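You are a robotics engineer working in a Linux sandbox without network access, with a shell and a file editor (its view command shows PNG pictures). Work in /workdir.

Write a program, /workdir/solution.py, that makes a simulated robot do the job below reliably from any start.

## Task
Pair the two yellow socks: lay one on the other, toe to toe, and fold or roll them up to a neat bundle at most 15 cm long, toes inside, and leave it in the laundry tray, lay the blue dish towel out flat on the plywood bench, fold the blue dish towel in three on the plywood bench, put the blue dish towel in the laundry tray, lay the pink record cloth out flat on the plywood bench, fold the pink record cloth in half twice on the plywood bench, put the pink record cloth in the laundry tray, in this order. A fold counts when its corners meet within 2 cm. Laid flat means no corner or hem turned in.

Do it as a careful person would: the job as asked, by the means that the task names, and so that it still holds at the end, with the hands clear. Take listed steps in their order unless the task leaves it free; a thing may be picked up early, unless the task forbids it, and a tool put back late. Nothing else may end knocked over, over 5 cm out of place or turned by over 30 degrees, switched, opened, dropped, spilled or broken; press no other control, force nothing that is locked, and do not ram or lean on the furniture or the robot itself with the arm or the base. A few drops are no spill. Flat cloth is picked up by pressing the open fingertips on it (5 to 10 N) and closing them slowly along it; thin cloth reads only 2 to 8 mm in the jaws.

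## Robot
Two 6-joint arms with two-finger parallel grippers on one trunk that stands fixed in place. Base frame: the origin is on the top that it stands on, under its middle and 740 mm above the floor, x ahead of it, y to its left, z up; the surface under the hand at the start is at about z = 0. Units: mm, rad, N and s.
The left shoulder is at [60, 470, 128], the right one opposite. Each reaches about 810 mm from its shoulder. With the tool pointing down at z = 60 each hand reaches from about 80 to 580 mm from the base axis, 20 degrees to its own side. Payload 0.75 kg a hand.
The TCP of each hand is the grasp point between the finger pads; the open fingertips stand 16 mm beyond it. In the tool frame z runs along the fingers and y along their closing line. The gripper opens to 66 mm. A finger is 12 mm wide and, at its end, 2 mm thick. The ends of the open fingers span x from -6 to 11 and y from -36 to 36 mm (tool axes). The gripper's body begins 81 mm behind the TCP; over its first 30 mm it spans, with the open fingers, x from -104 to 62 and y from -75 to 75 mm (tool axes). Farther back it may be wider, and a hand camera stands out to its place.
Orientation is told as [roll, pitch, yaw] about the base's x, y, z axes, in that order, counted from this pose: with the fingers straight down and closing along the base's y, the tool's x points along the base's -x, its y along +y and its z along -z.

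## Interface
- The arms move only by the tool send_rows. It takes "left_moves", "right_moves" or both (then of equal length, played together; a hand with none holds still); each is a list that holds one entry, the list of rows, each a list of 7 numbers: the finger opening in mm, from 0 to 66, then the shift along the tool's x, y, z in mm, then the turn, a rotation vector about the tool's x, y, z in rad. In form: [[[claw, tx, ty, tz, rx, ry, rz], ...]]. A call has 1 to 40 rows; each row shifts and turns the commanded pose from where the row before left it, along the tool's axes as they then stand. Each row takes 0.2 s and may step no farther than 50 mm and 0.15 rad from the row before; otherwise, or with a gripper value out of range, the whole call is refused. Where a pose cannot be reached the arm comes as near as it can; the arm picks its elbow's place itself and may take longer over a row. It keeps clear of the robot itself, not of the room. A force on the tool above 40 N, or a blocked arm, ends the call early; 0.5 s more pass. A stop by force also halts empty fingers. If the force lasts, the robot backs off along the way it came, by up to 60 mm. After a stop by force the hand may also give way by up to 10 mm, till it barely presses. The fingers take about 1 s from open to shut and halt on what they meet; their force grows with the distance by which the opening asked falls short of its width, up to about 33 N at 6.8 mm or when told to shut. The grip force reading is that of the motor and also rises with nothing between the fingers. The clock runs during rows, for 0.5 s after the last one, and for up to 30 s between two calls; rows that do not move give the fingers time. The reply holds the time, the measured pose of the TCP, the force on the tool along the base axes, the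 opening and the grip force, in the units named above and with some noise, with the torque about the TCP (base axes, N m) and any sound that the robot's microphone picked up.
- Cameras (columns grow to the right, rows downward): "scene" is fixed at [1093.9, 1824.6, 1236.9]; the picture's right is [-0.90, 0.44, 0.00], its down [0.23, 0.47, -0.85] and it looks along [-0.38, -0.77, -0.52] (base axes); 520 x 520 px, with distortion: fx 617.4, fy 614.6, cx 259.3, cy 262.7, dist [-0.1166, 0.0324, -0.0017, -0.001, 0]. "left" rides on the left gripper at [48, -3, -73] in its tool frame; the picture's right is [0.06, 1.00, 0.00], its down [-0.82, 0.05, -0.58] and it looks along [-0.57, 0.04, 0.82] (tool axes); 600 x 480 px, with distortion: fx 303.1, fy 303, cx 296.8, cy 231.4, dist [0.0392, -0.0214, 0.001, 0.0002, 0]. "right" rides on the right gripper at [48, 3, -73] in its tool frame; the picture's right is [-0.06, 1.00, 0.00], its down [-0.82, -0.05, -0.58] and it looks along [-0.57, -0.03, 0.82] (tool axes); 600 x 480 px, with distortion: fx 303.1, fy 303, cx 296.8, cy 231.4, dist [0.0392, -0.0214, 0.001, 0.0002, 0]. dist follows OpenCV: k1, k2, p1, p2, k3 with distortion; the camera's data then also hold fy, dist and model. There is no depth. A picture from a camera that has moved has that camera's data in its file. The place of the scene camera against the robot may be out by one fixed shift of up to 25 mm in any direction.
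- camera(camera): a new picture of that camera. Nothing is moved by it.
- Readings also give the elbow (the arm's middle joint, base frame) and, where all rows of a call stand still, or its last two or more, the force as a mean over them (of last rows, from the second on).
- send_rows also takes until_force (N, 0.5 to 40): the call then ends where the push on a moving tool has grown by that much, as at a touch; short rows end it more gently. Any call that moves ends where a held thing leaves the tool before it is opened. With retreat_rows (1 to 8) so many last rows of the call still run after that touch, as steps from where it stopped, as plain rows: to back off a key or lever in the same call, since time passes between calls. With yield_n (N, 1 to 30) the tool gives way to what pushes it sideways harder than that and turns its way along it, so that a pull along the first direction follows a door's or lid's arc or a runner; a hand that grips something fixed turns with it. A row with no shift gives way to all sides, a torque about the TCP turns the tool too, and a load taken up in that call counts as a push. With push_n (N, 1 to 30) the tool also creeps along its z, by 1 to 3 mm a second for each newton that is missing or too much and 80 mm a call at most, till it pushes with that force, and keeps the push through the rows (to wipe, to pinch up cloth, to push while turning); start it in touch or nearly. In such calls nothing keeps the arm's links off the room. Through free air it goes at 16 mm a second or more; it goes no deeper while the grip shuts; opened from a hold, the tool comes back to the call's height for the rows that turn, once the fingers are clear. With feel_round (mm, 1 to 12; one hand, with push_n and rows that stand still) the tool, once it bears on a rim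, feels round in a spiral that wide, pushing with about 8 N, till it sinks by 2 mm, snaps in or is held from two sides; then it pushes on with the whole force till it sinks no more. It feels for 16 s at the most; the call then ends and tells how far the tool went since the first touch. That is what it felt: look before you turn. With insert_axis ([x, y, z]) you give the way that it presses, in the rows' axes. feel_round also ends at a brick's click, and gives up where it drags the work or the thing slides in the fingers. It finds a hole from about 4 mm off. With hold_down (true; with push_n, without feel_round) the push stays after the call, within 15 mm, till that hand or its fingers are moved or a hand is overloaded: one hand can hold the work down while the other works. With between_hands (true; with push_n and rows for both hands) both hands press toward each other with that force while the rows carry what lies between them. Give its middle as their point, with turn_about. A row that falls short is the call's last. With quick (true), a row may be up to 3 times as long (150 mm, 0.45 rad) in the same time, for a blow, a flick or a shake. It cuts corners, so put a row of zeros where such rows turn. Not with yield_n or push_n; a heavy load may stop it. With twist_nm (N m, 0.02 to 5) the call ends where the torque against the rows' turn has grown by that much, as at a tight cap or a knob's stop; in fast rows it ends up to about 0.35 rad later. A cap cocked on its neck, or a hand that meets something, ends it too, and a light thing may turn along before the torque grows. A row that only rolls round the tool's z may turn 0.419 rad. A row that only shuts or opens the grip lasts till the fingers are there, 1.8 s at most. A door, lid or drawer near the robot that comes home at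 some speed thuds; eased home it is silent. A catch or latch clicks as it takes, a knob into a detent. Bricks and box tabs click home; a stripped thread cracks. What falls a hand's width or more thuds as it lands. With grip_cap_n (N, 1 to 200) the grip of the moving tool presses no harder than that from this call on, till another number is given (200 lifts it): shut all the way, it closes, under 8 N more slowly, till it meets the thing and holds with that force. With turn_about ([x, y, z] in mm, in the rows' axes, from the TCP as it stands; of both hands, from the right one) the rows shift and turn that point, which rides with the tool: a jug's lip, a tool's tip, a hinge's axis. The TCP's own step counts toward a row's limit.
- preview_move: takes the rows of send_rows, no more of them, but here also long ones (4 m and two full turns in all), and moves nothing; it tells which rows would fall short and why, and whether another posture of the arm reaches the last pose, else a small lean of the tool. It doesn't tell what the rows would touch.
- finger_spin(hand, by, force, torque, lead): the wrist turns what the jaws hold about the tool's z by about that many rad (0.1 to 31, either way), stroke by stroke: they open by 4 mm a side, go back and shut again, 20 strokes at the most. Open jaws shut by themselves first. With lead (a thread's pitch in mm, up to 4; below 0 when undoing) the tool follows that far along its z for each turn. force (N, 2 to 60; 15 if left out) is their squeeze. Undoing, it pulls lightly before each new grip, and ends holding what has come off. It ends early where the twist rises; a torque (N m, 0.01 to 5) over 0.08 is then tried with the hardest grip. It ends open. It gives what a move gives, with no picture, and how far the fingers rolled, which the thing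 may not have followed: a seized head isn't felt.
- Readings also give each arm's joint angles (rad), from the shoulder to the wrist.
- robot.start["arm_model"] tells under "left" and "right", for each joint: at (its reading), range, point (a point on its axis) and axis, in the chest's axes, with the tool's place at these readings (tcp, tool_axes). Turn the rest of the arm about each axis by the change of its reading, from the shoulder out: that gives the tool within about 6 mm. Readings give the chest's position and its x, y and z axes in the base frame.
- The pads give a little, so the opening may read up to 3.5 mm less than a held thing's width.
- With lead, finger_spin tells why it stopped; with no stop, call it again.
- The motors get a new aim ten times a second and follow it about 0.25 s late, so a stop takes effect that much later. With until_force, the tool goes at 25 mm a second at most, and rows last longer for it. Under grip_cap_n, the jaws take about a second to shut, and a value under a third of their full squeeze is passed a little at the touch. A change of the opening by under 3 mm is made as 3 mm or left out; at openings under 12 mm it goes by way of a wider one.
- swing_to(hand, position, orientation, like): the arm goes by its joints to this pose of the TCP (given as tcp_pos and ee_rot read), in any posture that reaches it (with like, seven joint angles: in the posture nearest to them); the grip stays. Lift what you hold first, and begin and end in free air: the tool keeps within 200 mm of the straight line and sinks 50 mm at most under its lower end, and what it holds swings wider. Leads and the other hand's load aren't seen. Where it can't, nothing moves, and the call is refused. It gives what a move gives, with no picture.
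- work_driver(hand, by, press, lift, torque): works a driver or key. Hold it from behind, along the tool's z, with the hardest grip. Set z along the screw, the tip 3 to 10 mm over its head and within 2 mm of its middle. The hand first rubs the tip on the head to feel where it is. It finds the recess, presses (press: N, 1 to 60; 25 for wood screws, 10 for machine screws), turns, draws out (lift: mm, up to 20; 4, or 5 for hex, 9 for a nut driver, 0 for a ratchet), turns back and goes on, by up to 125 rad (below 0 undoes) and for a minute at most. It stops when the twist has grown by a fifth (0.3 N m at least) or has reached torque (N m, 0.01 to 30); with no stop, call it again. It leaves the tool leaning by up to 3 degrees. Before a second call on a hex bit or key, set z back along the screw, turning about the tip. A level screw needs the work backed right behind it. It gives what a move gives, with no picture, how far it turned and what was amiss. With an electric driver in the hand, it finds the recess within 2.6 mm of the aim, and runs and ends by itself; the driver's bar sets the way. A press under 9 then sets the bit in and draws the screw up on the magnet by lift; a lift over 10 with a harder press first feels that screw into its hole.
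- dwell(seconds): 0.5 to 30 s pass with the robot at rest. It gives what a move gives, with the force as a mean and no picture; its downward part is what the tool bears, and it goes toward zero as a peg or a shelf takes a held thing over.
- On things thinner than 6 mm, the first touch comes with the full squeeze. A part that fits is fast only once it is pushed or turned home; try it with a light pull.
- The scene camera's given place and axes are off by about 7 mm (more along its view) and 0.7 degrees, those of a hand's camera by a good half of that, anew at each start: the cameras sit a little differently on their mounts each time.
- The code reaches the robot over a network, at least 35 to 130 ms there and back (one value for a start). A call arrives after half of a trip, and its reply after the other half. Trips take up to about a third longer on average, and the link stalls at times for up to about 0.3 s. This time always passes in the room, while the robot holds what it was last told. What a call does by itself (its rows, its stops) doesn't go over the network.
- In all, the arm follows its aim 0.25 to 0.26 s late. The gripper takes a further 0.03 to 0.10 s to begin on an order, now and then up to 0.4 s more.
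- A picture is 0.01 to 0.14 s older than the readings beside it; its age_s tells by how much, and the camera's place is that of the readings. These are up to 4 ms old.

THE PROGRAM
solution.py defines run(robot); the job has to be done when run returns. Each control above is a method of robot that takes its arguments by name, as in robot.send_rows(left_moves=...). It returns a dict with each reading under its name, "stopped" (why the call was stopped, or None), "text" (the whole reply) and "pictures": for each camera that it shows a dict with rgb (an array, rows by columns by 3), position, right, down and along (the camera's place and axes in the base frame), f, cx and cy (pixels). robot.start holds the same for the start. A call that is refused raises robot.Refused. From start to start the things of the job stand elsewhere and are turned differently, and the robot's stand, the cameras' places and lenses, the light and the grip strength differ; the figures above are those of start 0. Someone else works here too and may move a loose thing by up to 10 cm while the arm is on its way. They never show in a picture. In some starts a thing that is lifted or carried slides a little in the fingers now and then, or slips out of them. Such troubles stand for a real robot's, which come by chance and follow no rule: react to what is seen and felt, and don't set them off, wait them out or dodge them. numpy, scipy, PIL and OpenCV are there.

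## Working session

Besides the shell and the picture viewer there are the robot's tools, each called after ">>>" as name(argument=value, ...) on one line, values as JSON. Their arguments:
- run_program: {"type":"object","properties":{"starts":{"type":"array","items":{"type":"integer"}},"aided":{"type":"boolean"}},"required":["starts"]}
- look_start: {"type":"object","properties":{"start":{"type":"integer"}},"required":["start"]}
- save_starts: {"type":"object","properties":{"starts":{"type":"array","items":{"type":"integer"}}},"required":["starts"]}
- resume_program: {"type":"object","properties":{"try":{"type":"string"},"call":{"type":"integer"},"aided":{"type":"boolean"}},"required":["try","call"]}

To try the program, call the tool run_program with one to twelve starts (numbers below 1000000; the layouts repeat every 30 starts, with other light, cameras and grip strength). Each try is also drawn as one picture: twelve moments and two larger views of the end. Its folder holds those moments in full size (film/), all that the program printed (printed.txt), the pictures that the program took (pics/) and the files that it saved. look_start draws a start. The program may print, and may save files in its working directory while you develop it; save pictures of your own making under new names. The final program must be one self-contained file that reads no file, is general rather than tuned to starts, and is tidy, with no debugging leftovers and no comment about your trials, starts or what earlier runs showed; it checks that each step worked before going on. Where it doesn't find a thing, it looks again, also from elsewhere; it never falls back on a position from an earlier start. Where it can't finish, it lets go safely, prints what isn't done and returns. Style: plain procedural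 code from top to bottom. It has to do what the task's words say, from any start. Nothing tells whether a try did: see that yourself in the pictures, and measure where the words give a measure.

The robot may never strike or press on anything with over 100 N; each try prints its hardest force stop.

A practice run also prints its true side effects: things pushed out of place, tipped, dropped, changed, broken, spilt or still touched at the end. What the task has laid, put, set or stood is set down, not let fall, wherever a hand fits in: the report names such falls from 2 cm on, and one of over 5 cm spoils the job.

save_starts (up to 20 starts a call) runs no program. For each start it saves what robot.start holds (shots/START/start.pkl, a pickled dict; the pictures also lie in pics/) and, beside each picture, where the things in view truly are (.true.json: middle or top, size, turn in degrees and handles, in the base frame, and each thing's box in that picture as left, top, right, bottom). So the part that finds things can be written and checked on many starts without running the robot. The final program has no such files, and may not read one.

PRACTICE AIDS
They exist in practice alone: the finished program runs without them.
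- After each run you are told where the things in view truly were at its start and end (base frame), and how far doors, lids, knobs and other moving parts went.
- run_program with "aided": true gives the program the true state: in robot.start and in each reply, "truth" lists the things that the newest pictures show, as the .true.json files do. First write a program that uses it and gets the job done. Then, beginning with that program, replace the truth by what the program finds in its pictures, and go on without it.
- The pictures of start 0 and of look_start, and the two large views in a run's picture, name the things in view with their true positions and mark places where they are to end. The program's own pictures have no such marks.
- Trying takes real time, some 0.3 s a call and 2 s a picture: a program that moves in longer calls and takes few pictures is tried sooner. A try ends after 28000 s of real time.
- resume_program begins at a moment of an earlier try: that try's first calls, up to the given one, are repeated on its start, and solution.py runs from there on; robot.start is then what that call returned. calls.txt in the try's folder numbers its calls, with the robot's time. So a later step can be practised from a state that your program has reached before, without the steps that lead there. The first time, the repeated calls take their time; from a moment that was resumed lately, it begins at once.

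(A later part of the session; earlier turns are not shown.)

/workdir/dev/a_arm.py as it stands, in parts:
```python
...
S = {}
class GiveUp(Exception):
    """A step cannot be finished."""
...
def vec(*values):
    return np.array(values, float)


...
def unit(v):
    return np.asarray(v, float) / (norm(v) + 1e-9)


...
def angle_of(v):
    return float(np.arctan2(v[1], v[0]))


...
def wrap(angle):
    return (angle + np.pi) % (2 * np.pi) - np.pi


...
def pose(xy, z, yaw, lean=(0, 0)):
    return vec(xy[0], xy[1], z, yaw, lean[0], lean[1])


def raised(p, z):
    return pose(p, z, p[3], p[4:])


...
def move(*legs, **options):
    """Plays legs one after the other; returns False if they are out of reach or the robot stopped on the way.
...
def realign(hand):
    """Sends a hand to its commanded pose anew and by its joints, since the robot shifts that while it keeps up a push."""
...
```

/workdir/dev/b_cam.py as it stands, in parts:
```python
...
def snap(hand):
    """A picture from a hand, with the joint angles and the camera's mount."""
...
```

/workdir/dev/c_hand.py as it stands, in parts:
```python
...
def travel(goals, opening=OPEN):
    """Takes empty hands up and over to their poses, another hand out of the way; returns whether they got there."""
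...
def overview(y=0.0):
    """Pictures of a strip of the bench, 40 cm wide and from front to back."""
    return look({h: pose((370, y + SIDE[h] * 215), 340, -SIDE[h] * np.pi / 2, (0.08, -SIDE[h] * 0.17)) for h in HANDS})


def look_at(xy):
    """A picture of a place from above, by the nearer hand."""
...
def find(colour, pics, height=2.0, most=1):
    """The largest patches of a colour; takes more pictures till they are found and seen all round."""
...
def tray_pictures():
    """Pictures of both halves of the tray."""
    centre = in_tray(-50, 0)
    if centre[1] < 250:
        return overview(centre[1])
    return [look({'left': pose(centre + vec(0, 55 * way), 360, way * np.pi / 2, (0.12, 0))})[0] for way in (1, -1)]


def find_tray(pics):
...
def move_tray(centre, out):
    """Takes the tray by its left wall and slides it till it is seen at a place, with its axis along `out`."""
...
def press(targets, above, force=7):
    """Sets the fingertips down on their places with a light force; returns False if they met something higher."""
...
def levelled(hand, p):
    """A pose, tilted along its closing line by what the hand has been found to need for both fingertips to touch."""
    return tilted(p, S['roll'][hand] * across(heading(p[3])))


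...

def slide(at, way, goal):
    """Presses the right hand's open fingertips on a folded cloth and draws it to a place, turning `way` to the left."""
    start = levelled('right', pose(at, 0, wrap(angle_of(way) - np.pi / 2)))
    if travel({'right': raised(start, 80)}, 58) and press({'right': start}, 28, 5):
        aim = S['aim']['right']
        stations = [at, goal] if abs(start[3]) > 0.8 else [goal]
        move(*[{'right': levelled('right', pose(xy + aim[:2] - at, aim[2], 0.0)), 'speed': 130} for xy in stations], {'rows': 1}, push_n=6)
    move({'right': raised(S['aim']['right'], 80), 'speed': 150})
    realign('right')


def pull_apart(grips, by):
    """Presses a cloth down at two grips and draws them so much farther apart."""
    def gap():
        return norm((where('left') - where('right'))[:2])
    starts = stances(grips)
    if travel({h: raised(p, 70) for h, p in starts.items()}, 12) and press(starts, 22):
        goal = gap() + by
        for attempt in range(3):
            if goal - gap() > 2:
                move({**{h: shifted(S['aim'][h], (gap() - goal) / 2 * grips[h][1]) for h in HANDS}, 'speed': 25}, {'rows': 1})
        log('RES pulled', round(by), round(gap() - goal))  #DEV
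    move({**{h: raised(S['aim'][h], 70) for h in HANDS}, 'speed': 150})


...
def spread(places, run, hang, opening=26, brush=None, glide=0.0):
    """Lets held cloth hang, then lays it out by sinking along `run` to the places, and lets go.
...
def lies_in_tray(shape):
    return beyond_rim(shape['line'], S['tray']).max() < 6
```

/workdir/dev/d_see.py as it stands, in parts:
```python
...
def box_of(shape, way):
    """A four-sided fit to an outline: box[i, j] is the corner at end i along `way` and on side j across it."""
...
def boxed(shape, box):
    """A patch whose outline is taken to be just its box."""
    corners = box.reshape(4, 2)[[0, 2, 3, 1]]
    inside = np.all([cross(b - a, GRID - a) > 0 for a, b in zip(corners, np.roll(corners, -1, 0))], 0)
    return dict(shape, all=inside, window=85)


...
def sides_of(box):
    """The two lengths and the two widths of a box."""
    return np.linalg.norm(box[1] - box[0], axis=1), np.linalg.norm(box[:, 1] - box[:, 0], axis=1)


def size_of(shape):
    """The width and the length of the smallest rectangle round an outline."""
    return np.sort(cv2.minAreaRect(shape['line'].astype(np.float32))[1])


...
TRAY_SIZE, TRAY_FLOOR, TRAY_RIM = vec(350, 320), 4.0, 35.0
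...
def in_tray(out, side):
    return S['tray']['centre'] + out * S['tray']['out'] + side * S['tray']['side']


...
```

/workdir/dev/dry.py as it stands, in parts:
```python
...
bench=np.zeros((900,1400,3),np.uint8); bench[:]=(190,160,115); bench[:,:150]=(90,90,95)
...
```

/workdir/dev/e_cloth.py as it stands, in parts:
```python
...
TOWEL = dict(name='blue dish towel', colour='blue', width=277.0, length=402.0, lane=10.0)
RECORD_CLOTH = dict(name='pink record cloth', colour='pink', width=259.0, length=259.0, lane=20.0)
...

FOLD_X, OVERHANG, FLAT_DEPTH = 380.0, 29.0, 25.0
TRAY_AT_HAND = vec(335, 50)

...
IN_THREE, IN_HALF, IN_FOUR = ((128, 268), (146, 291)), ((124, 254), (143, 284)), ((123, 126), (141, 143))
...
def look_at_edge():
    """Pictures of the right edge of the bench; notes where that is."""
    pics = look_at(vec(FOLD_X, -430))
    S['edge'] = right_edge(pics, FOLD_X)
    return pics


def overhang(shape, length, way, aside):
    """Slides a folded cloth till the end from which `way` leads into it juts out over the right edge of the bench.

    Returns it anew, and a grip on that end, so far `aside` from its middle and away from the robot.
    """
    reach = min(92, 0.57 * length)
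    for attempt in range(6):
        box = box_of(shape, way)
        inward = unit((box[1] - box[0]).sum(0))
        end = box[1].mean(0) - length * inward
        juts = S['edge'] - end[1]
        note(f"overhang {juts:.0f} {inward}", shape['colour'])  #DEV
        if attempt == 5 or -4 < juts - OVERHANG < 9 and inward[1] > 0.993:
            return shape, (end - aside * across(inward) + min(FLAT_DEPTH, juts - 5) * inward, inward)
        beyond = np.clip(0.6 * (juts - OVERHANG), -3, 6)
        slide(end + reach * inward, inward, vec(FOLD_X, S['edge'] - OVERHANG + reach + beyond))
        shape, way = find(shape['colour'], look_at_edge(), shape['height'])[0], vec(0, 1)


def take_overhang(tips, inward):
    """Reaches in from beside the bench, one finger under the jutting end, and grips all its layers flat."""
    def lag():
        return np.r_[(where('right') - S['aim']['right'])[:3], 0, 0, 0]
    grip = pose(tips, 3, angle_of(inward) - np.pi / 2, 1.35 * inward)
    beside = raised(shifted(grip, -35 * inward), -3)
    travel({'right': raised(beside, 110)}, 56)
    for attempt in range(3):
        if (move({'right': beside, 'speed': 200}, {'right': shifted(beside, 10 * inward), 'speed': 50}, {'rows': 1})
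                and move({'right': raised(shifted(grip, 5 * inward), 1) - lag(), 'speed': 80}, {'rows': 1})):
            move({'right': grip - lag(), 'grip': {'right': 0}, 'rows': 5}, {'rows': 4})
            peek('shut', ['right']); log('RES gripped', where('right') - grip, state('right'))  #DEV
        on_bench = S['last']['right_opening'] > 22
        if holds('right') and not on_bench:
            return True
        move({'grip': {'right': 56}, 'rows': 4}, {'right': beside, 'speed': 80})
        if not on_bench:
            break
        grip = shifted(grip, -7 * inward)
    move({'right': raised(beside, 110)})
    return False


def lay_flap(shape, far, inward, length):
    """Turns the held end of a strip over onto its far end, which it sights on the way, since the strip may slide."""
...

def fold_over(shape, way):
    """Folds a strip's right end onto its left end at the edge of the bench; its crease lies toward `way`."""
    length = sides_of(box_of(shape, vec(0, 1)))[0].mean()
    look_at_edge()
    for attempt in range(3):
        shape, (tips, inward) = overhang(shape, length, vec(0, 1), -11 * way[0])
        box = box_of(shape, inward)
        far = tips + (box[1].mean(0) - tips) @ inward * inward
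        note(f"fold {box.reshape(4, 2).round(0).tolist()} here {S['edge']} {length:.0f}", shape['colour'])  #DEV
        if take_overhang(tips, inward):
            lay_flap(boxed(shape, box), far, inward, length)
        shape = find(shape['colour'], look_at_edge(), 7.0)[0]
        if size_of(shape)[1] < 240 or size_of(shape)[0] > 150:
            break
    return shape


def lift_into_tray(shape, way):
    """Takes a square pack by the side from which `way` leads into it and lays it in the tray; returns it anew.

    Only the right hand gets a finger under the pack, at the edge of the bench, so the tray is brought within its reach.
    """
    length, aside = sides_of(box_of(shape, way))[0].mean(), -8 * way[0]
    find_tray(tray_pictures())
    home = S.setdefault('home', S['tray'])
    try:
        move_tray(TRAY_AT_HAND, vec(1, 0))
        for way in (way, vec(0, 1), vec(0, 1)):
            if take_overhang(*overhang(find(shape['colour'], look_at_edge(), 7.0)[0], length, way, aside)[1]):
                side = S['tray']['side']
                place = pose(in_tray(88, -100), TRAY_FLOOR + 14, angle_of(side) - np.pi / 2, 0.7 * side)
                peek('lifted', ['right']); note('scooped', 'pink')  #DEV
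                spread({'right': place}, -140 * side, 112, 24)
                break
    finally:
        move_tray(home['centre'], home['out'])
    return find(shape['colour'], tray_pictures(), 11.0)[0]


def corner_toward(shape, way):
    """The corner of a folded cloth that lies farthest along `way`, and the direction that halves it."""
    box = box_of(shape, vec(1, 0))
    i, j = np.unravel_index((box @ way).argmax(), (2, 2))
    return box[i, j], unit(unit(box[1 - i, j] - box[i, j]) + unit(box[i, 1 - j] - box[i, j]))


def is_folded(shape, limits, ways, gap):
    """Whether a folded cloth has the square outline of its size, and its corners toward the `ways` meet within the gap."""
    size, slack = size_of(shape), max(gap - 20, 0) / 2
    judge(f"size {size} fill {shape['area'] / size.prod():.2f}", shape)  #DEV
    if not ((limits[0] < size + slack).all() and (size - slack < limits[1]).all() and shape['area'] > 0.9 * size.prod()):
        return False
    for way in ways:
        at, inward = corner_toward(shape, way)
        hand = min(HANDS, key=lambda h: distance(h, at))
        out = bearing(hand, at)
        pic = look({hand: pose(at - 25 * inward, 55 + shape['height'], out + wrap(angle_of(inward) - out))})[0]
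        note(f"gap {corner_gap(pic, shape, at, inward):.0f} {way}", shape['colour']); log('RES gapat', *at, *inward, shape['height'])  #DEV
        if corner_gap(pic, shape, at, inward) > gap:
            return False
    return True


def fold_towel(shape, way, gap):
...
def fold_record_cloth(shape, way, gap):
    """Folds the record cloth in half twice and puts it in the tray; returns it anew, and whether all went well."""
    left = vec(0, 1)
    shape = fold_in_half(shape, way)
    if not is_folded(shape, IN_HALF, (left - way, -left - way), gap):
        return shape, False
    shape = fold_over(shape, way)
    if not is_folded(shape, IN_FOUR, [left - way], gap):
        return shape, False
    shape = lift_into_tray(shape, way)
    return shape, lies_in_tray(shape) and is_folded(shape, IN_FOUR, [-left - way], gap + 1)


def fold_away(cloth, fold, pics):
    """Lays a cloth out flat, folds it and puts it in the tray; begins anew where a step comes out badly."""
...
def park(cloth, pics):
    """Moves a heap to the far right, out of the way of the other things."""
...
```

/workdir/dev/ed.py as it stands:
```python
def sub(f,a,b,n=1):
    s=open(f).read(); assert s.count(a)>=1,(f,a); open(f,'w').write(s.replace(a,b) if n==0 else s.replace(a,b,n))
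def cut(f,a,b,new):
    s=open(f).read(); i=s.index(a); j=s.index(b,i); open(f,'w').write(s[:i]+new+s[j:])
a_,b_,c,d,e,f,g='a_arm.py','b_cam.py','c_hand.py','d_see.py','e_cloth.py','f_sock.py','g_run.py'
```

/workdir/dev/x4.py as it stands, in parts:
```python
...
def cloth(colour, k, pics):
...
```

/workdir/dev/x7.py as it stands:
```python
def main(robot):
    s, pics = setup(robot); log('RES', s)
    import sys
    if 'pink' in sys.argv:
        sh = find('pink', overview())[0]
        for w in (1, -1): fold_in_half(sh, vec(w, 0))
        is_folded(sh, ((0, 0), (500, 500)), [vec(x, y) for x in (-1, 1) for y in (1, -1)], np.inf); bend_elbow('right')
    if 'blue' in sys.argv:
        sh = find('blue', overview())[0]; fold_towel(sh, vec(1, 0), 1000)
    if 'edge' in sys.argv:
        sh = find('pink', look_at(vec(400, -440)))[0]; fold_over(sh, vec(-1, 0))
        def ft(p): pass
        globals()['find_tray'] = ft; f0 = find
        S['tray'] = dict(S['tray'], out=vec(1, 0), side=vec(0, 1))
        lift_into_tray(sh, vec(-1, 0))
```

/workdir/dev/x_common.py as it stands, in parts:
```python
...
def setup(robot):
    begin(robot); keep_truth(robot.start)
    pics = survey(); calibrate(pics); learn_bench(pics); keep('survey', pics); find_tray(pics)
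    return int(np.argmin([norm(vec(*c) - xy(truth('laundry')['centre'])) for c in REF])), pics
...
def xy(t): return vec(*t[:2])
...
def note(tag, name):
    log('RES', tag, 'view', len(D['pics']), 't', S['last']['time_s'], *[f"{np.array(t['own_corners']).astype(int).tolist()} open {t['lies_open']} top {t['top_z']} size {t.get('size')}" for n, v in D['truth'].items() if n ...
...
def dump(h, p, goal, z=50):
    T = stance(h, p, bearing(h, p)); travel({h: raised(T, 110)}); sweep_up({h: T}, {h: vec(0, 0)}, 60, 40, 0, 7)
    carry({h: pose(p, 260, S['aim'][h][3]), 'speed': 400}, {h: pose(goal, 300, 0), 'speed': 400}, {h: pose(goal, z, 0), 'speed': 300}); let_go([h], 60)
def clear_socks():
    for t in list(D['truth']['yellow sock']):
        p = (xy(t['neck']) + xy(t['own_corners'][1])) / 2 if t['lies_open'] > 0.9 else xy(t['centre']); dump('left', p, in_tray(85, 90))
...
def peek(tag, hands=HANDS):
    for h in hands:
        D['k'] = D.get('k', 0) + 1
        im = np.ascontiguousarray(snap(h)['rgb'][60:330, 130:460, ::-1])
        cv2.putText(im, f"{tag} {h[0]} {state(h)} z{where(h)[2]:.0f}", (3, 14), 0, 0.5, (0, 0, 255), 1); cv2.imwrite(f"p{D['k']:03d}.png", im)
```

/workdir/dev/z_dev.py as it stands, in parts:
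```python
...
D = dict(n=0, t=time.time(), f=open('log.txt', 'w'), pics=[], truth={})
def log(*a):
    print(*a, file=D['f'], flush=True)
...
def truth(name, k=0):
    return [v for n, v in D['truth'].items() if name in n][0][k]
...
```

View /workdir/pics/v.png

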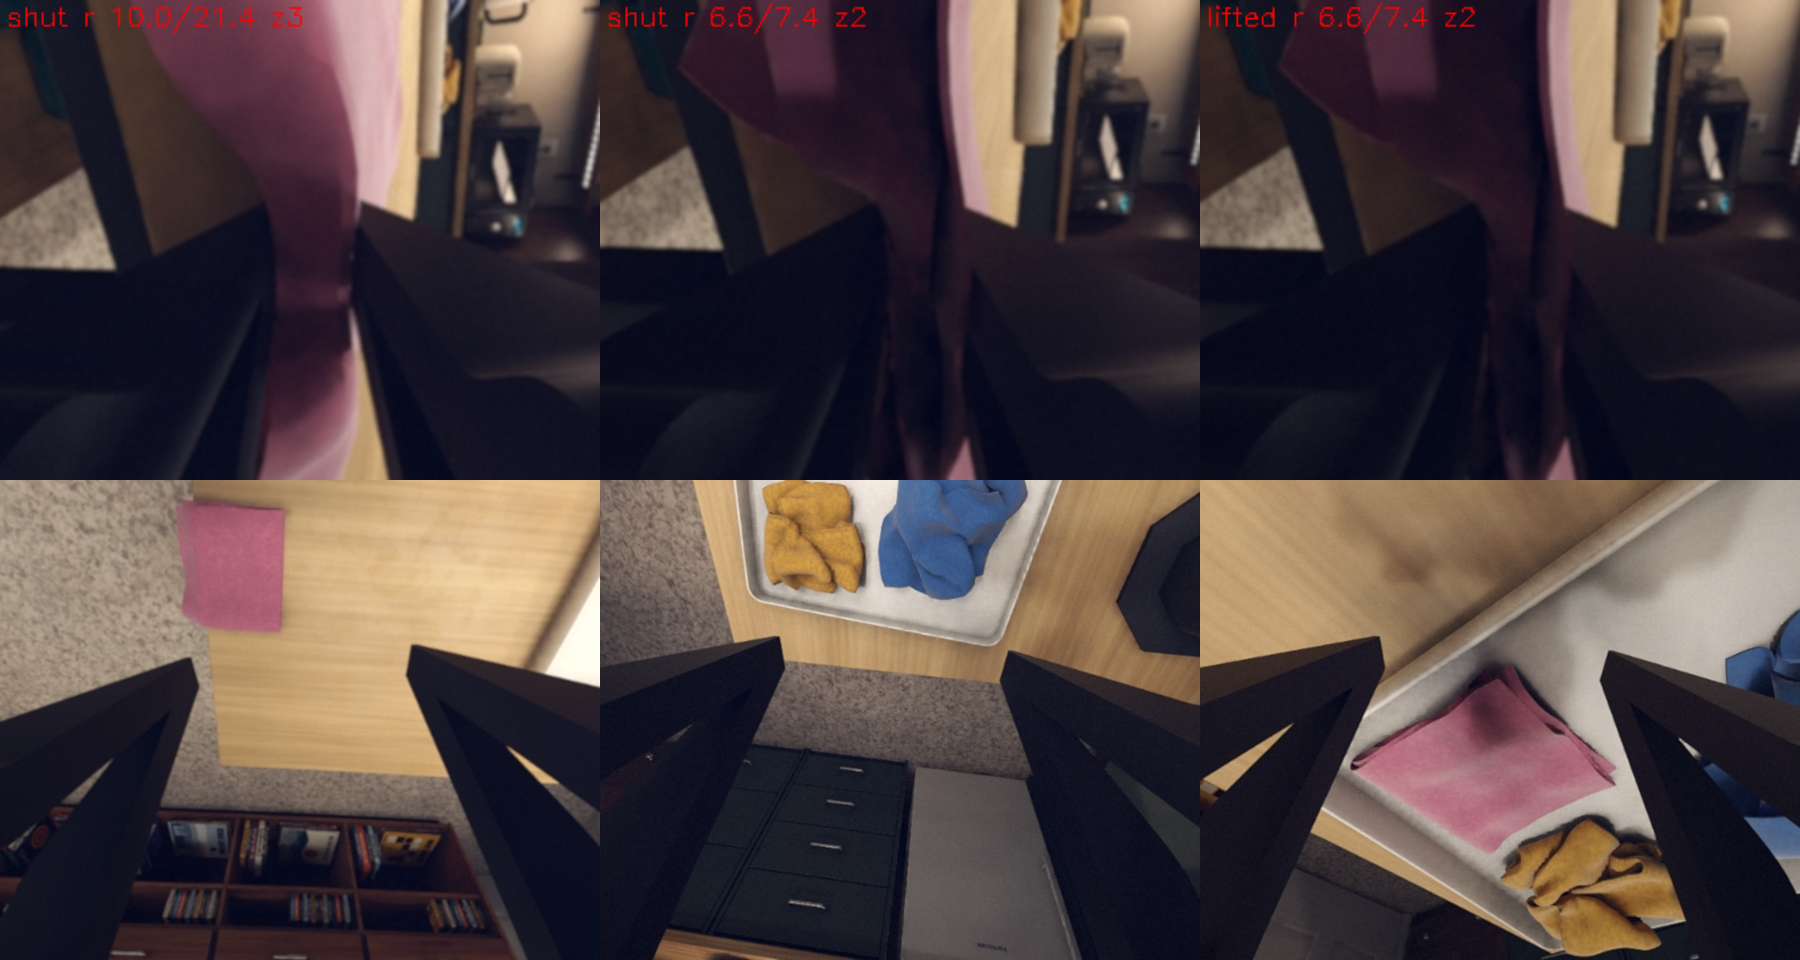

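```bash
cd /workdir/runs; for d in 038_start* 039_start*; do echo "== $d"; grep -E "RES (overhang|gripped|size pack)" $d/log.txt | sed -E 's/view [0-9]+ t //; s/open .*//; s/sides .*\]\] off [^v]*\]\] //' | cut -c1-170; done | head -120
```

```text
== 038_start126
RES overhang -553.0 [-4.  1.] [0.12 0.99] 192.7 [[342, -305, 2], [347, -309, 11], [311, -565, -6], [314, -564, -10]] 
RES overhang -553.0 [-2. -0.] [0.08 1.  ] 201.9 [[337, -308, 2], [342, -311, 11], [318, -568, -11], [321, -566, -14]] 
RES gripped [-0.68  3.44 -0.95 -0.02 -0.01  0.02] 11.0/23.0
RES size pack 
== 039_start183
RES overhang -551.0 [ 1. -7.] [0.08 1.  ] 447.0 [[333, -312, 1], [337, -312, 11], [312, -571, -15], [312, -559, -21]] 
RES overhang -551.0 [ 2. -7.] [0.07 1.  ] 457.2 [[332, -312, 1], [337, -312, 11], [313, -571, -14], [313, -558, -21]] 
RES overhang -551.0 [ 2. -6.] [0.07 1.  ] 467.4 [[332, -311, 1], [337, -311, 11], [313, -572, -11], [314, -559, -19]] 
RES overhang -551.0 [ 3. -4.] [0.07 1.  ] 478.4 [[332, -310, 1], [337, -310, 11], [314, -571, -8], [315, -559, -18]] 
RES gripped [-1.38  4.26 -0.74 -0.02 -0.01  0.02] 2.0/32.1
== 039_start186
RES overhang -551.0 [17.  2.] [-0.24  0.97] 217.3 [[370, -580, -28], [306, -339, 1], [307, -327, 4], [367, -578, -15]] 
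RES overhang -551.0 [-1. -1.] [-0.06  1.  ] 225.3 [[331, -571, -25], [315, -329, 1], [318, -317, 4], [329, -569, -12]] 
RES gripped [-0.46  2.57  0.46 -0.02 -0.01  0.02] 2.3/2.2
RES size pack 
== 039_start188
RES overhang -549.0 [-10.   4.] [0.09 1.  ] 344.2 [[342, -299, 1], [320, -315, 9], [298, -573, 8], [298, -560, 3]] 
RES gripped [-0.79  3.15  0.21 -0.02 -0.01  0.02] 2.1/32.9
RES size pack 
== 039_start190
RES overhang -549.0 [1. 0.] [-0.07  1.  ] 378.1 [[306, -321, 6], [324, -343, 1], [343, -566, -31], [323, -571, -19]] 
RES gripped [-0.8   3.77 -3.14 -0.02 -0.01  0.02] 8.3/31.7
RES size pack 
== 039_start191
RES overhang -549.0 [-24.   3.] [0.49 0.87] 231.1 [[399, -300, 1], [262, -522, 1], [262, -524, 7], [397, -303, 4]] 
RES overhang -549.0 [ -2. -10.] [0.16 0.99] 243.7 [[364, -304, 1], [310, -561, -2], [311, -564, 8], [363, -307, 4]] 
RES overhang -549.0 [-1. -3.] [0.1 1. ] 254.0 [[354, -298, 1], [317, -558, 1], [318, -560, 8], [353, -300, 5]] 
RES gripped [-0.32  1.69 -0.58 -0.02 -0.01  0.01] 1.6/33.5
RES size pack 
== 039_start194
== 039_start196
== 039_start199
RES overhang -549.0 [31. -1.] [-0.32  0.95] 296.5 [[400, -580, -23], [382, -577, -24], [300, -334, 1], [306, -349, 18]] 
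RES overhang -549.0 [2. 4.] [-0.09  1.  ] 307.5 [[340, -578, -11], [325, -570, -9], [305, -313, 1], [309, -326, 17]] 
RES gripped [-1.06  2.03 -0.4  -0.02 -0.01  0.02] 2.4/3.2
RES size pack 
== 039_start200
RES overhang -553.0 [47.  6.] [-0.56  0.83] 221.7 [[286, -366, 7], [290, -368, 3], [440, -582, -12], [440, -582, 7]] 
RES overhang -553.0 [ 0. -2.] [-0.11  0.99] 230.5 [[304, -323, 8], [306, -327, 3], [335, -574, -20], [336, -579, -3]] 
RES overhang -553.0 [-2. -2.] [-0.05  1.  ] 238.7 [[310, -320, 8], [312, -324, 3], [325, -573, -14], [327, -576, 3]] 
RES gripped [-0.81  1.65 -1.21 -0.02 -0.01  0.02] 2.0/30.0
RES size pack 
== 039_start201
RES overhang -555.0 [-36.  17.] [0.68 0.73] 214.1 [[239, -499, 10], [240, -496, 1], [417, -302, 2], [415, -306, 12]] 
RES overhang -555.0 [-3.  2.] [0.11 0.99] 224.6 [[313, -574, -9], [313, -566, -12], [338, -309, 2], [338, -314, 12]] 
RES overhang -555.0 [-3. -1.] [0.05 1.  ] 234.3 [[318, -572, -22], [317, -565, -23], [325, -315, 2], [326, -321, 12]] 
RES gripped [-0.53  3.25 -0.13 -0.01 -0.01  0.02] 9.4/20.1
RES size pack 
== 039_start202
RES overhang -551.0 [-7.  2.] [-0.02  1.  ] 430.7 [[318, -577, -14], [311, -316, 1], [311, -313, 6], [316, -572, -9]] 
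RES gripped [ 0.43  3.29 -1.35 -0.01 -0.01  0.02] 2.3/3.9
RES size pack 
== 039_start203
RES overhang -553.0 [-2. -2.] [0.09 1.  ] 261.0 [[311, -574, -2], [308, -566, -5], [344, -301, 3], [327, -321, 14]] 
RES gripped [-0.18  3.75  0.37 -0.02 -0.01  0.02] 2.2/8.5
RES size pack 
```

```bash
cd /workdir/dev; cat d_see.py
```

```text
# ---------------------------------------------------------------- seeing things on the bench

CELL = 2.0
ORIGIN = vec(-40, -600)
GRID = np.stack(np.meshgrid(np.arange(410) * CELL + ORIGIN[0], np.arange(650) * CELL + ORIGIN[1], indexing='ij'), -1)


def cell_of(xy):
    index = np.round((np.asarray(xy)[..., :2] - ORIGIN) / CELL).astype(int)
    return np.clip(index[..., 0], 0, GRID.shape[0] - 1), np.clip(index[..., 1], 0, GRID.shape[1] - 1)


def warped(pic, height):
    """A picture as seen from above on a level plane, and how well each cell is seen."""
    u, v = project(pic, np.dstack([GRID, np.full(GRID.shape[:2], height)]))
    rgb = cv2.remap(cv2.GaussianBlur(pic['rgb'].astype(np.float32), (0, 0), 0.7), u, v, cv2.INTER_LINEAR) + 2
    room = cv2.distanceTransform(np.pad(S['free'][pic['hand']][1:-1, 1:-1], 1), cv2.DIST_L2, 3)
    place = camera_pose(pic)[0]
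    far = ((GRID - place[:2]) ** 2).sum(-1) + (place[2] - height) ** 2
    return rgb, np.minimum(cv2.remap(room, u, v, cv2.INTER_LINEAR) / 25, 1) ** 2 * (300 * place[2] / far) ** 4


def learn_bench(pics):
    """Notes the tint of the bench in each camera, against which all colours are judged, and how far it reaches."""
    S['wood'] = {}
    middle = (np.abs(GRID - [350, -50]) < [200, 280]).all(-1)
    for hand in HANDS:
        views = [warped(p, 0) for p in pics if p['hand'] == hand]
        rgb = np.concatenate([view[middle & (weight > 0)] for view, weight in views])
        S['wood'][hand] = np.median(np.log(rgb[:, ::2] / rgb[:, 1:2]), 0)
    wood = ndimage.binary_opening(top_view(pics, 'wood', 0.0)[0], iterations=5)
    hull = cv2.convexHull(np.argwhere(wood)[:, ::-1].astype(np.int32))
    S['bench'] = cv2.fillConvexPoly(np.zeros(wood.shape, np.uint8), hull, 1) > 0
    for hand in HANDS:
        S['bench'] &= np.linalg.norm(GRID - S['shoulder'][hand][:2], axis=-1) > 130


def likeness(rgb, hand, colour):
    """Above zero where the colour is seen."""
    red, blue = np.moveaxis(np.log(rgb[..., ::2] / rgb[..., 1:2]) - S['wood'][hand], -1, 0)
    if colour == 'yellow':
        score = np.minimum(-blue - 0.23, 0.45 - np.abs(red - 0.1))
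    elif colour == 'blue':
        score = np.minimum(-red - 0.15, blue - 0.39)
    elif colour == 'pink':
        score = np.minimum(red + 0.6 * blue - 0.28, np.minimum(red, blue - 0.05))
    elif colour == 'wood':
        score = np.minimum(0.12 - np.abs(red), 0.14 - np.abs(blue))
    else:
        score = np.minimum(np.minimum(0.17 - np.abs(blue - 0.31), 0.16 - np.abs(red + 0.16)), rgb[..., 1] / 80 - 1)
    return np.clip(score, -0.15, 0.15)


def top_view(pics, colour, height):
    """Where on the bench the pictures show a colour, and where they show anything."""
    total, sure = np.zeros((2, *GRID.shape[:2]))
    for pic in pics:
        rgb, weight = warped(pic, height)
        seen = weight > 0
        score, bright = likeness(rgb[seen], pic['hand'], colour), rgb[seen].max(-1)
        weight = weight[seen] * ((bright > 62) | ((bright > 28) & (score > 0.1)))
        total[seen] += weight * score
        sure[seen] += weight
    known = sure > 1e-5
    score = cv2.GaussianBlur(np.where(known, total / (sure + 1e-12), -0.05), (0, 0), 0.8)
    return ndimage.binary_opening(score > 0), known


def shape_of(mask, known):
    """The outline of a patch, counterclockwise with a point every 2 mm, and which of it is truly seen."""
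    line = max(cv2.findContours(mask.astype(np.uint8), cv2.RETR_EXTERNAL, cv2.CHAIN_APPROX_NONE)[0], key=len)[:, 0, ::-1]
    line = ndimage.gaussian_filter1d(line * CELL + ORIGIN, 1.0, axis=0, mode='wrap')
    if cross(line, np.roll(line, -1, 0)).sum() < 0:
        line = line[::-1]
    closed = np.vstack([line, line[:1]])
    run = np.r_[0, np.cumsum(np.linalg.norm(np.diff(closed, axis=0), axis=1))]
    line = np.stack([np.interp(np.arange(0, run[-1], 2.0), run, closed[:, k]) for k in (0, 1)], 1)
    hidden = ndimage.binary_dilation(ndimage.binary_opening(~known & ~mask, iterations=2), iterations=4)
    return dict(mask=mask, known=known, line=line, seen=~hidden[cell_of(line)],
                area=mask.sum() * CELL ** 2, centre=GRID[mask].mean(0))


def patches(pics, colour, height):
    """The patches of a colour on the bench, the largest first."""
    mask, known = top_view(pics, colour, height)
    mask = ndimage.binary_fill_holes(mask)
    labels, count = ndimage.label(mask)
    sizes = np.bincount(labels.ravel(), minlength=count + 1)[1:] * CELL ** 2
    shapes = [shape_of(labels == k + 1, known) for k in np.argsort(-sizes) if sizes[k] > 3000]
    return [dict(s, colour=colour, height=height, all=mask, window=40) for s in shapes if S['bench'][cell_of(s['centre'])]]


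def line_through(points):
    """The middle and direction (first point toward last) of a line fit, and the largest miss."""
    middle = points.mean(0)
    way = np.linalg.svd(points - middle, full_matrices=False)[2][0]
    way = way * np.sign(way @ (points[-1] - points[0]))
    return middle, way, float(np.abs(cross(points - middle, way)).max())


def corners_of(shape):
    """The points where an outline turns sharply; the lower its flaw, the more one is like a cloth's corner."""
    line, count = shape['line'], len(shape['line'])
    before, after = line - np.roll(line, 12, 0), np.roll(line, -12, 0) - line
    turn = np.arctan2(cross(before, after), (before * after).sum(1))
    found = []
    for i in np.nonzero((turn > 0.7) & (turn == ndimage.maximum_filter1d(turn, 25, mode='wrap')))[0]:
        (a, back, rough_a), (b, ahead, rough_b) = (line_through(line[(i + s * np.arange(4, 21)) % count]) for s in (-1, 1))
        angle = np.arctan2(cross(ahead, back), ahead @ back) % (2 * np.pi)
        meet = a + back * cross(b - a, ahead) / cross(back, ahead) if 0.3 < angle < 2.8 else line[i]
        blunt = np.linalg.norm(line - meet, axis=1).min()
        found.append(dict(at=meet if blunt < 7 else line[i], index=i, hems=(ahead, back), inward=unit(ahead + back), angle=angle,
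                          flaw=abs(angle - np.pi / 2) / 0.25 + max(blunt - 3, 0) / 3 + (rough_a + rough_b) / 4))
    return found


def axis_of(shape, way):
    """Of the four directions along the smallest rectangle round an outline, the nearest to `way`."""
    slant = np.radians(cv2.minAreaRect(shape['line'].astype(np.float32))[2])
    return heading(angle_of(way) + wrap(4 * (slant - angle_of(way))) / 4)


def box_of(shape, way):
    """A four-sided fit to an outline: box[i, j] is the corner at end i along `way` and on side j across it."""
    line, ahead = shape['line'], axis_of(shape, way)
    local = line @ np.c_[ahead, across(ahead)]
    low, high = local.min(0), local.max(0)
    local = (2 * local - low - high) / (high - low)
    sides = {}
    for axis in (0, 1):
        for end in (0, 1):
            on_side = (np.abs(local[:, 1 - axis]) < 0.72) & (local[:, axis] * (2 * end - 1) > 0)
            fit = cv2.fitLine(line[on_side].astype(np.float32), cv2.DIST_L1, 0, 0.01, 0.01).ravel().astype(float)
            sides[axis, end] = fit[2:], fit[:2]
    box = np.zeros((2, 2, 2))
    for i, j in np.ndindex(2, 2):
        (a, u), (b, v) = sides[0, i], sides[1, j]
        box[i, j] = a + u * cross(b - a, v) / cross(u, v)
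    return box


def boxed(shape, box):
    """A patch whose outline is taken to be just its box."""
    corners = box.reshape(4, 2)[[0, 2, 3, 1]]
    inside = np.all([cross(b - a, GRID - a) > 0 for a, b in zip(corners, np.roll(corners, -1, 0))], 0)
    return dict(shape, all=inside, window=85)


def dent(shape, at):
    """How far a patch falls short of a place."""
    return 0.0 if shape['mask'][cell_of(at)] else np.linalg.norm(shape['line'] - at, axis=1).min()


def sides_of(box):
    """The two lengths and the two widths of a box."""
    return np.linalg.norm(box[1] - box[0], axis=1), np.linalg.norm(box[:, 1] - box[:, 0], axis=1)


def size_of(shape):
    """The width and the length of the smallest rectangle round an outline."""
    return np.sort(cv2.minAreaRect(shape['line'].astype(np.float32))[1])


def drift(shape, pic, at):
    """How far a picture shows the outline near a place from where it was; None if it is not there any more."""
    mask, known = top_view([pic], shape['colour'], shape['height'])
    mask = ndimage.binary_fill_holes(mask)
    i, j = cell_of(at)
    new, old = (np.pad((2.0 * m - 1) * k, size)[i:i + 2 * size + 1, j:j + 2 * size + 1].astype(np.float32)
                for m, k, size in ((mask, known, shape['window']), (shape['all'], 1, shape['window'] + 13)))
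    shifts = np.stack(np.mgrid[13:-14:-1, 13:-14:-1], -1) * CELL
    fit = cv2.matchTemplate(old, new, cv2.TM_CCORR) / max(np.abs(new).sum(), 1) - 1e-4 * (shifts ** 2).sum(-1)
    best = shifts[np.unravel_index(fit.argmax(), fit.shape)]
    log('    drift', pic['hand'], best, round(float(fit.max()), 2))  #DEV
    return best if fit.max() > 0.75 and norm(best) < 22 else None


def part_at(mask, seed):
    """The connected part of a mask that covers most of a region."""
    labels = ndimage.label(mask)[0]
    return labels == np.bincount(labels[seed], minlength=2)[1:].argmax() + 1


def corner_gap(pic, shape, corner, inward):
    """How far apart a close picture shows the corners of the layers at a corner of a folded cloth.

    Hems show as fine lines, so the top layer is what lies free of lines round the middle.
    """
    grey = np.log(pic['rgb'].sum(-1) + 6.0)
    xx, yy, xy = (ndimage.gaussian_filter(grey, 1.3, order) for order in ((0, 2), (2, 0), (1, 1)))
    local = np.stack(np.mgrid[-25:115, -60:61], -1).astype(float)
    middle = (np.abs(local - [100, 0]) < 20).all(-1)
    u, v = project(pic, np.dstack([corner + local @ np.array([inward, across(inward)]), np.full(middle.shape, shape['height'])]))
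    lines = cv2.remap(cv2.GaussianBlur(np.abs(xx + yy) + np.hypot(xx - yy, 2 * xy), (0, 0), 1.5), u, v, cv2.INTER_LINEAR)
    rgb = cv2.remap(cv2.GaussianBlur(pic['rgb'].astype(np.float32), (0, 0), 1.2), u, v, cv2.INTER_LINEAR) + 2
    cloth = part_at(ndimage.binary_opening((likeness(rgb, pic['hand'], shape['colour']) > 0) & (rgb.max(-1) > 45)), middle)
    top = part_at(ndimage.binary_opening(cloth & (lines < 2.1 * np.median(lines[middle])), iterations=3), middle)
    if not top.any():
        return np.inf
    tips = np.array([part[(part @ heading(slant)).argmin()] for part, slant in
                     ((local[top] - [7, 0], 0), (local[cloth], -0.55), (local[cloth], 0.55))])
    D['cg'] = rgb, cloth, top, tips  #DEV
    return np.linalg.norm(tips[:, None] - tips, axis=-1).max()


def right_edge(pics, x):
    """How far to the right the bench reaches about so far ahead."""
    wood = ndimage.binary_closing(top_view(pics, 'wood', 0.0)[0], iterations=2)
    (first, last), (_, inside) = cell_of([[x - 140, 0], [x + 140, -500]])
    runs = np.argmin(wood[first:last, inside::-1], axis=1)
    if (runs > 5).sum() < 20:
        raise GiveUp('the edge of the bench is not to be seen')
    return GRID[0, inside, 1] - (np.median(runs[runs > 5]) - 0.5) * CELL


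# ---------------------------------------------------------------- the tray

TRAY_SIZE, TRAY_FLOOR, TRAY_RIM = vec(350, 320), 4.0, 35.0


def beyond_rim(points, tray):
    """How far places lie outside a tray's rim; below zero inside it."""
    return (np.abs((points - tray['centre']) @ np.c_[tray['out'], tray['side']]) - TRAY_SIZE / 2).max(-1)


def fit_tray(pics):
    """Where an outline of the tray's size best parts white from wood; None if it fits nowhere.

    Of the tray's axes, `out` runs away from the robot and `side` to its left.
    """
    white = top_view(pics, 'white', TRAY_RIM)[0].astype(np.float32) - top_view(pics, 'wood', TRAY_RIM)[0]
    around = np.stack(np.mgrid[-125:126, -125:126], -1) * CELL
    best, most = None, 0.45
    for yaw in np.radians(np.arange(-30, 31)):
        tray = dict(centre=vec(0, 0), out=heading(yaw), side=across(heading(yaw)))
        gap = beyond_rim(around, tray)
        ring = -np.sign(gap) * np.maximum(22 - np.abs(gap), 0)
        fit = cv2.filter2D(white, -1, (ring / np.abs(ring).sum()).astype(np.float32), borderType=cv2.BORDER_CONSTANT)
        if fit.max() > most:
            best, most = dict(tray, centre=GRID[np.unravel_index(fit.argmax(), fit.shape)]), fit.max()
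    log('RES tray', best and (best['centre'], np.degrees(angle_of(best['out'])).round()), round(float(most), 2), truth('laundry')['centre'], truth('laundry')['yaw'])  #DEV
    return best


def in_tray(out, side):
    return S['tray']['centre'] + out * S['tray']['out'] + side * S['tray']['side']


def tray_edge():
    """How far to the left the bench is free of the tray."""
    return min(in_tray(end * TRAY_SIZE[0] / 2, -TRAY_SIZE[1] / 2)[1] for end in (-1, 1))
```

```bash
cd /workdir/dev; mkdir -p old11; cp [a-g]_*.py old11/; python3 - <<'E'
from ed import *
cut(c,'def slide(at, way, goal):','def pull_apart','''def slide(at, turn, goal):
    """Presses the right hand's open fingertips on a folded cloth, turns it by so much and draws it to a place."""
    start = levelled('right', pose(at, 0, -turn / 2))
    if travel({'right': raised(start, 80)}, 58) and press({'right': start}, 28, 5):
        aim = S['aim']['right']
        stations = [at, goal] if abs(turn) > 0.8 else [goal]
        move(*[{'right': levelled('right', pose(xy + aim[:2] - at, aim[2], turn / 2)), 'speed': 130} for xy in stations], {'rows': 1}, push_n=6)
    move({'right': raised(S['aim']['right'], 80), 'speed': 150})
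    realign('right')


''')
sub(e,"FOLD_X, OVERHANG, FLAT_DEPTH = 380.0, 29.0, 25.0\nTRAY_AT_HAND = vec(335, 50)","FOLD_X, TRAY_AT_HAND = 380.0, vec(325, 35)")
cut(e,'def corner_toward','def is_folded','')
cut(e,'def overhang(','def take_overhang','''def corner_toward(shape, way):
    """The corner of a folded cloth that lies farthest along `way`, and the direction that halves it."""
    box = box_of(shape, vec(1, 0))
    i, j = np.unravel_index((box @ way).argmax(), (2, 2))
    return box[i, j], unit(unit(box[1 - i, j] - box[i, j]) + unit(box[i, 1 - j] - box[i, j]))


def overhang(shape, locate, way, goal):
    """Slides a folded cloth till its end or corner toward `way` juts out so far over the right edge of the bench.

    `locate` tells where that is, and which way leads into the cloth. Returns the cloth anew and a grip on the part that juts out.
    """
    for attempt in range(7):
        end, inward = locate(shape, way)
        juts, turn = S['edge'] - end[1], wrap(np.pi / 2 - angle_of(inward))
        note(f"overhang {juts:.0f} {inward}", shape['colour'])  #DEV
        if abs(juts - goal) < 3.6 + attempt and abs(turn) < 0.12 + 0.02 * attempt:
            return shape, (end + (juts - 2) * inward, inward)
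        slide(end + 92 * inward, turn, vec(FOLD_X, S['edge'] - goal + 92 + np.clip(0.5 * (juts - goal), -5, 6)))
        shape, way = find(shape['colour'], look_at_edge(), shape['height'])[0], vec(0, -1)
    raise GiveUp('the cloth does not slide to the edge of the bench')


''')
cut(e,'def fold_over(','def is_folded','''def fold_over(shape, way):
    """Folds a strip's right end onto its left end at the edge of the bench; its crease lies toward `way`."""
    def right_end(strip, outward):
        # That end may droop, so it is measured off from the other one.
        box = box_of(strip, -outward)
        inward = unit((box[1] - box[0]).sum(0))
        return box[1].mean(0) - length * inward - 11 * way, inward

    length = sides_of(box_of(shape, vec(0, 1)))[0].mean()
    look_at_edge()
    for attempt in range(3):
        shape, (tips, inward) = overhang(shape, right_end, vec(0, -1), 24)
        box = box_of(shape, inward)
        far = tips + (box[1].mean(0) - tips) @ inward * inward
        note(f"fold {box.reshape(4, 2).round(0).tolist()} here {S['edge']} {length:.0f}", shape['colour'])  #DEV
        if take_overhang(tips, inward):
            lay_flap(boxed(shape, box), far, inward, length)
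        shape = find(shape['colour'], look_at_edge(), 7.0)[0]
        if size_of(shape)[1] < 240 or size_of(shape)[0] > 150:
            break
    return shape


def lift_into_tray(shape, way):
    """Takes a square pack by its loose corners, which lie toward `way`, and lays it in the tray; returns it anew.

    Only the right hand gets a finger under the pack, at the edge of the bench, so the tray is brought within its reach.
    """
    find_tray(tray_pictures())
    home = S.setdefault('home', S['tray'])
    try:
        move_tray(TRAY_AT_HAND, vec(1, 0))
        for way in (way, vec(0, -1), vec(0, -1)):
            shape, grip = overhang(find(shape['colour'], look_at_edge(), 7.0)[0], corner_toward, way, 33)
            if take_overhang(*grip):
                diagonal = unit(S['tray']['out'] + S['tray']['side'])
                place = pose(in_tray(40, -114), TRAY_FLOOR + 14, angle_of(diagonal) - np.pi / 2, 0.7 * diagonal)
                peek('lifted', ['right']); note('scooped', 'pink')  #DEV
                spread({'right': place}, -180 * diagonal, 165, 24)
                snap('right'); note('landed', 'pink')  #DEV
                break
    finally:
        move_tray(home['centre'], home['out'])
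    return find(shape['colour'], tray_pictures(), 11.0)[0]


''')
sub(e,"""    shape = lift_into_tray(shape, way)
    return shape, lies_in_tray(shape) and is_folded(shape, IN_FOUR, [-left - way], gap + 1)""","""    shape = lift_into_tray(shape, left - way)
    return shape, lies_in_tray(shape) and is_folded(shape, IN_FOUR, [vec(-1, -1)], gap + 1)""")
open('x16.py','w').write('''def main(robot):
    s, pics = setup(robot); D['cap'] = 600; log('RES', s)
    clear_socks()
    if s in (1, 5, 13, 17):
        heap = xy(truth('blue')['centre']); park(RECORD_CLOTH, look_at(xy(truth('pink')['centre'])))
        fold_away(TOWEL, fold_towel, look_at(heap)); log('RES done b', S['last']['time_s'])
        return
    dump('right', xy(truth('blue')['centre']), vec(300, 30)); overview(); dump('left', xy(truth('blue')['centre']), in_tray(-95, 30))
    fold_away(RECORD_CLOTH, fold_record_cloth, look_at(xy(truth('pink')['centre']))); log('RES done p', S['last']['time_s'])
''')
E
cat x7.py; cat dry.py | head -80; cat tl.py
```

```text
def main(robot):
    s, pics = setup(robot); log('RES', s)
    import sys
    if 'pink' in sys.argv:
        sh = find('pink', overview())[0]
        for w in (1, -1): fold_in_half(sh, vec(w, 0))
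        is_folded(sh, ((0, 0), (500, 500)), [vec(x, y) for x in (-1, 1) for y in (1, -1)], np.inf); bend_elbow('right')
    if 'blue' in sys.argv:
        sh = find('blue', overview())[0]; fold_towel(sh, vec(1, 0), 1000)
    if 'edge' in sys.argv:
        sh = find('pink', look_at(vec(400, -440)))[0]; fold_over(sh, vec(-1, 0))
        def ft(p): pass
        globals()['find_tray'] = ft; f0 = find
        S['tray'] = dict(S['tray'], out=vec(1, 0), side=vec(0, 1))
        lift_into_tray(sh, vec(-1, 0))
"""dry run against a kinematic stand-in with a still, painted bench, to catch crashes"""
import sys,pickle,json,os,numpy as np,runpy,cv2
from scipy.spatial.transform import Rotation as Rot
s=sys.argv[1]; st=pickle.load(open(f'/workdir/shots/{s}/start.pkl','rb'))
st['truth']=json.load(open(f'/workdir/shots/{s}/pics/000_scene.true.json'))['things']
os.makedirs('/tmp/dry',exist_ok=True); os.chdir('/tmp/dry')
g=runpy.run_path('/workdir/solution.py'); G=g['run'].__globals__
R0=np.diag([-1.,1,-1])
bench=np.zeros((900,1400,3),np.uint8); bench[:]=(190,160,115); bench[:,:150]=(90,90,95)
def paint(pts,c): cv2.fillPoly(bench,[np.int32([(y+700,x) for x,y in pts])],c)
paint([(280,280),(630,280),(630,600),(280,600)],(225,225,225))
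for a in sys.argv[2:]:
    if a=='blue': paint([(160,-130),(560,-130),(560,145),(160,145)],(60,100,160)); paint([(250,-200),(330,-200),(330,-380),(250,-380)],(175,95,115))
    if a=='pink': paint([(190,-65),(440,-65),(440,185),(190,185)],(175,95,115))
    if a=='half': paint([(212,-95),(342,-95),(342,165),(212,165)],(175,95,115))
    if a=='edge': paint([(335,-590),(465,-590),(465,-330),(335,-330)],(175,95,115))
    if a=='heap': paint([(520,-180),(620,-240),(600,-400),(550,-447),(500,-330)],(60,100,160)); paint([(250,-200),(330,-170),(350,-380),(250,-380)],(175,95,115))
    if a=='sock':
        paint([(250,-200),(330,-200),(330,-380),(250,-380)],(175,95,115))
        cv2.polylines(bench,[np.int32([(y+700,x) for x,y in [(420,-165),(330,-51),(400,120)]])],False,(200,160,50),75)
        cv2.polylines(bench,[np.int32([(y+700,x) for x,y in [(170,-30),(180,230)]])],False,(200,160,50),65)
def frames(r,h): return np.array(r[h+'_tcp_pos'],float),Rot.from_euler('xyz',r[h+'_ee_rot']).as_matrix()@R0
class Robot:
    Refused=RuntimeError
    def __init__(s): s.start=st; s.r=dict(st,text='')
    def send_rows(s,**k):
        r=dict(s.r)
        for h in ('left','right'):
            for row in k.get(h+'_moves',[[]])[0]:
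                m=3 if k.get('quick') else 1
                assert np.linalg.norm(row[1:4])<=50*m and np.linalg.norm(row[4:])<=0.15*m and 0<=row[0]<=66,row
                p,R=frames(r,h); p=p+R@row[1:4]; R=R@Rot.from_rotvec(row[4:]).as_matrix()
                r[h+'_tcp_pos']=p; r[h+'_ee_rot']=Rot.from_matrix(R@R0).as_euler('xyz'); q=G['inverse'](h,p,R); q[[0,3,5]]*=-G['SIDE'][h]
                r[h+'_joint angles']=np.insert(q,2,0); r[h+'_opening']=max(row[0],2); r[h+'_contact_force']=[0,0,10]; r[h+'_gripper_force']=20*(row[0]==0)
        r['time_s']=round(r['time_s']+0.55+0.2*len(k.get('left_moves',k.get('right_moves'))[0]),1); s.r=r; return r
    def swing_to(s,**k): return s.r
    def camera(s,camera):
        if camera=='scene': return st
        c=dict(st['pictures'][camera]); p0,R_0=frames(st,camera); p,R=frames(s.r,camera); M=R@R_0.T
        c['position']=p+M@(np.array(c['position'])-p0)
        for k in ('right','down','along'): c[k]=M@c[k]
        u,v=np.meshgrid(np.arange(600.),np.arange(480.)); d=((u-c['cx'])/c['f'])[...,None]*c['right']+((v-c['cy'])/c['f'])[...,None]*c['down']+c['along']
        P=c['position']+d*(c['position'][2]/np.maximum(-d[...,2:],1e-3)); c['dist']=[0]*5
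        c['rgb']=cv2.remap(bench,np.float32(P[...,1]+700),np.float32(P[...,0]),1)
        return dict(pictures={camera:c},truth=st['truth'])
def cal(p):
    f=np.full((480,600),255,np.uint8)
    for o in G['FINGER_OUTLINES']: cv2.fillPoly(f,[np.array(o)],0)
    G['S']['free']=dict(left=f,right=f)
G['calibrate']=cal; G['keep']=lambda*a:0
def lw(p): G['S']['wood']={h:np.log(np.array([192,117])/162) for h in ('left','right')}
G['learn_bench']=lambda p:(lw(p),G['S'].update(bench=np.ones((410,650),bool)))
g['run'](Robot())
"""timeline: tl.py RUN [starts]"""
import re,glob,sys,numpy as np,ast
for d in sorted(glob.glob('/workdir/runs/%s_start*'%sys.argv[1]),key=lambda d:int(d.split('start')[1])):
    if len(sys.argv)>2 and d.split('start')[1] not in sys.argv[2].split(','): continue
    L=[l for l in open(d+'/log.txt') if l.startswith('RES')]; print('\n==',d.split('_')[-1]); fl=[]
    for l in L:
        w=l.split(); m=re.search(r'view (\d+) t (\S+) (\[\[.*?\]\]) open (\S+) top (\S+)',l)
        if w[1]=='flatten':
            fl.append((w[4],m.group(2) if m else '?')); continue
        if w[1] in ('skew','fold','size','over','scooped','laid','done','gaveup','crashed','pulled','lost','overhang','gripped','closeup','bundle','unreachable'):
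            if fl: print('  flat t=%s..%s'%(fl[0][1],fl[-1][1]),' '.join(f[0][1:] if f[0][0]=='0' else f[0] for f in fl)); fl=[]
            if not m: print('   ',l[4:90].strip()); continue
            c=np.array(ast.literal_eval(m.group(3))); n=np.linalg.norm; c2=c[:,:2]
            sp=max(n(a-b) for a in c2 for b in c2)
            head=re.sub(r'array|\.0|\s+(?=\s)','',l[4:].split(' view')[0]).split(' sides')[0]
            if w[1]=='fold': head='fold'
            if w[1]=='laid': continue
            pr=sorted((n(c2[i]-c2[j]),i,j) for i in range(4) for j in range(i))
            if w[1]=='skew' or (w[1]=='fold' and sp>340): info='diag %.0f sides %s z %s'%(pr[-1][0]-pr[-2][0],[int(p[0]) for p in pr[:4]],c[:,2].tolist())
            elif sp<100: info='SPREAD %.0f %s'%(sp,str((c-np.r_[c2.mean(0).round(),0]).astype(int).tolist()).replace(' ',''))
            elif pr[1][0]<70: info='pairs '+' '.join(str((c2[i]-c2[j]).tolist()).replace(' ','') for _,i,j in pr[:2])+' z %s'%c[:,2].tolist()
            else: info=str(c.tolist()).replace(' ','')
            print('   ',head[:48],'| v'+m.group(1),'t'+m.group(2).split('.')[0],info,'top',m.group(5)[:-2])
    if fl: print('  flat t=%s..%s'%(fl[0][1],fl[-1][1]),' '.join(f[0][1:] if f[0][0]=='0' else f[0] for f in fl))
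```

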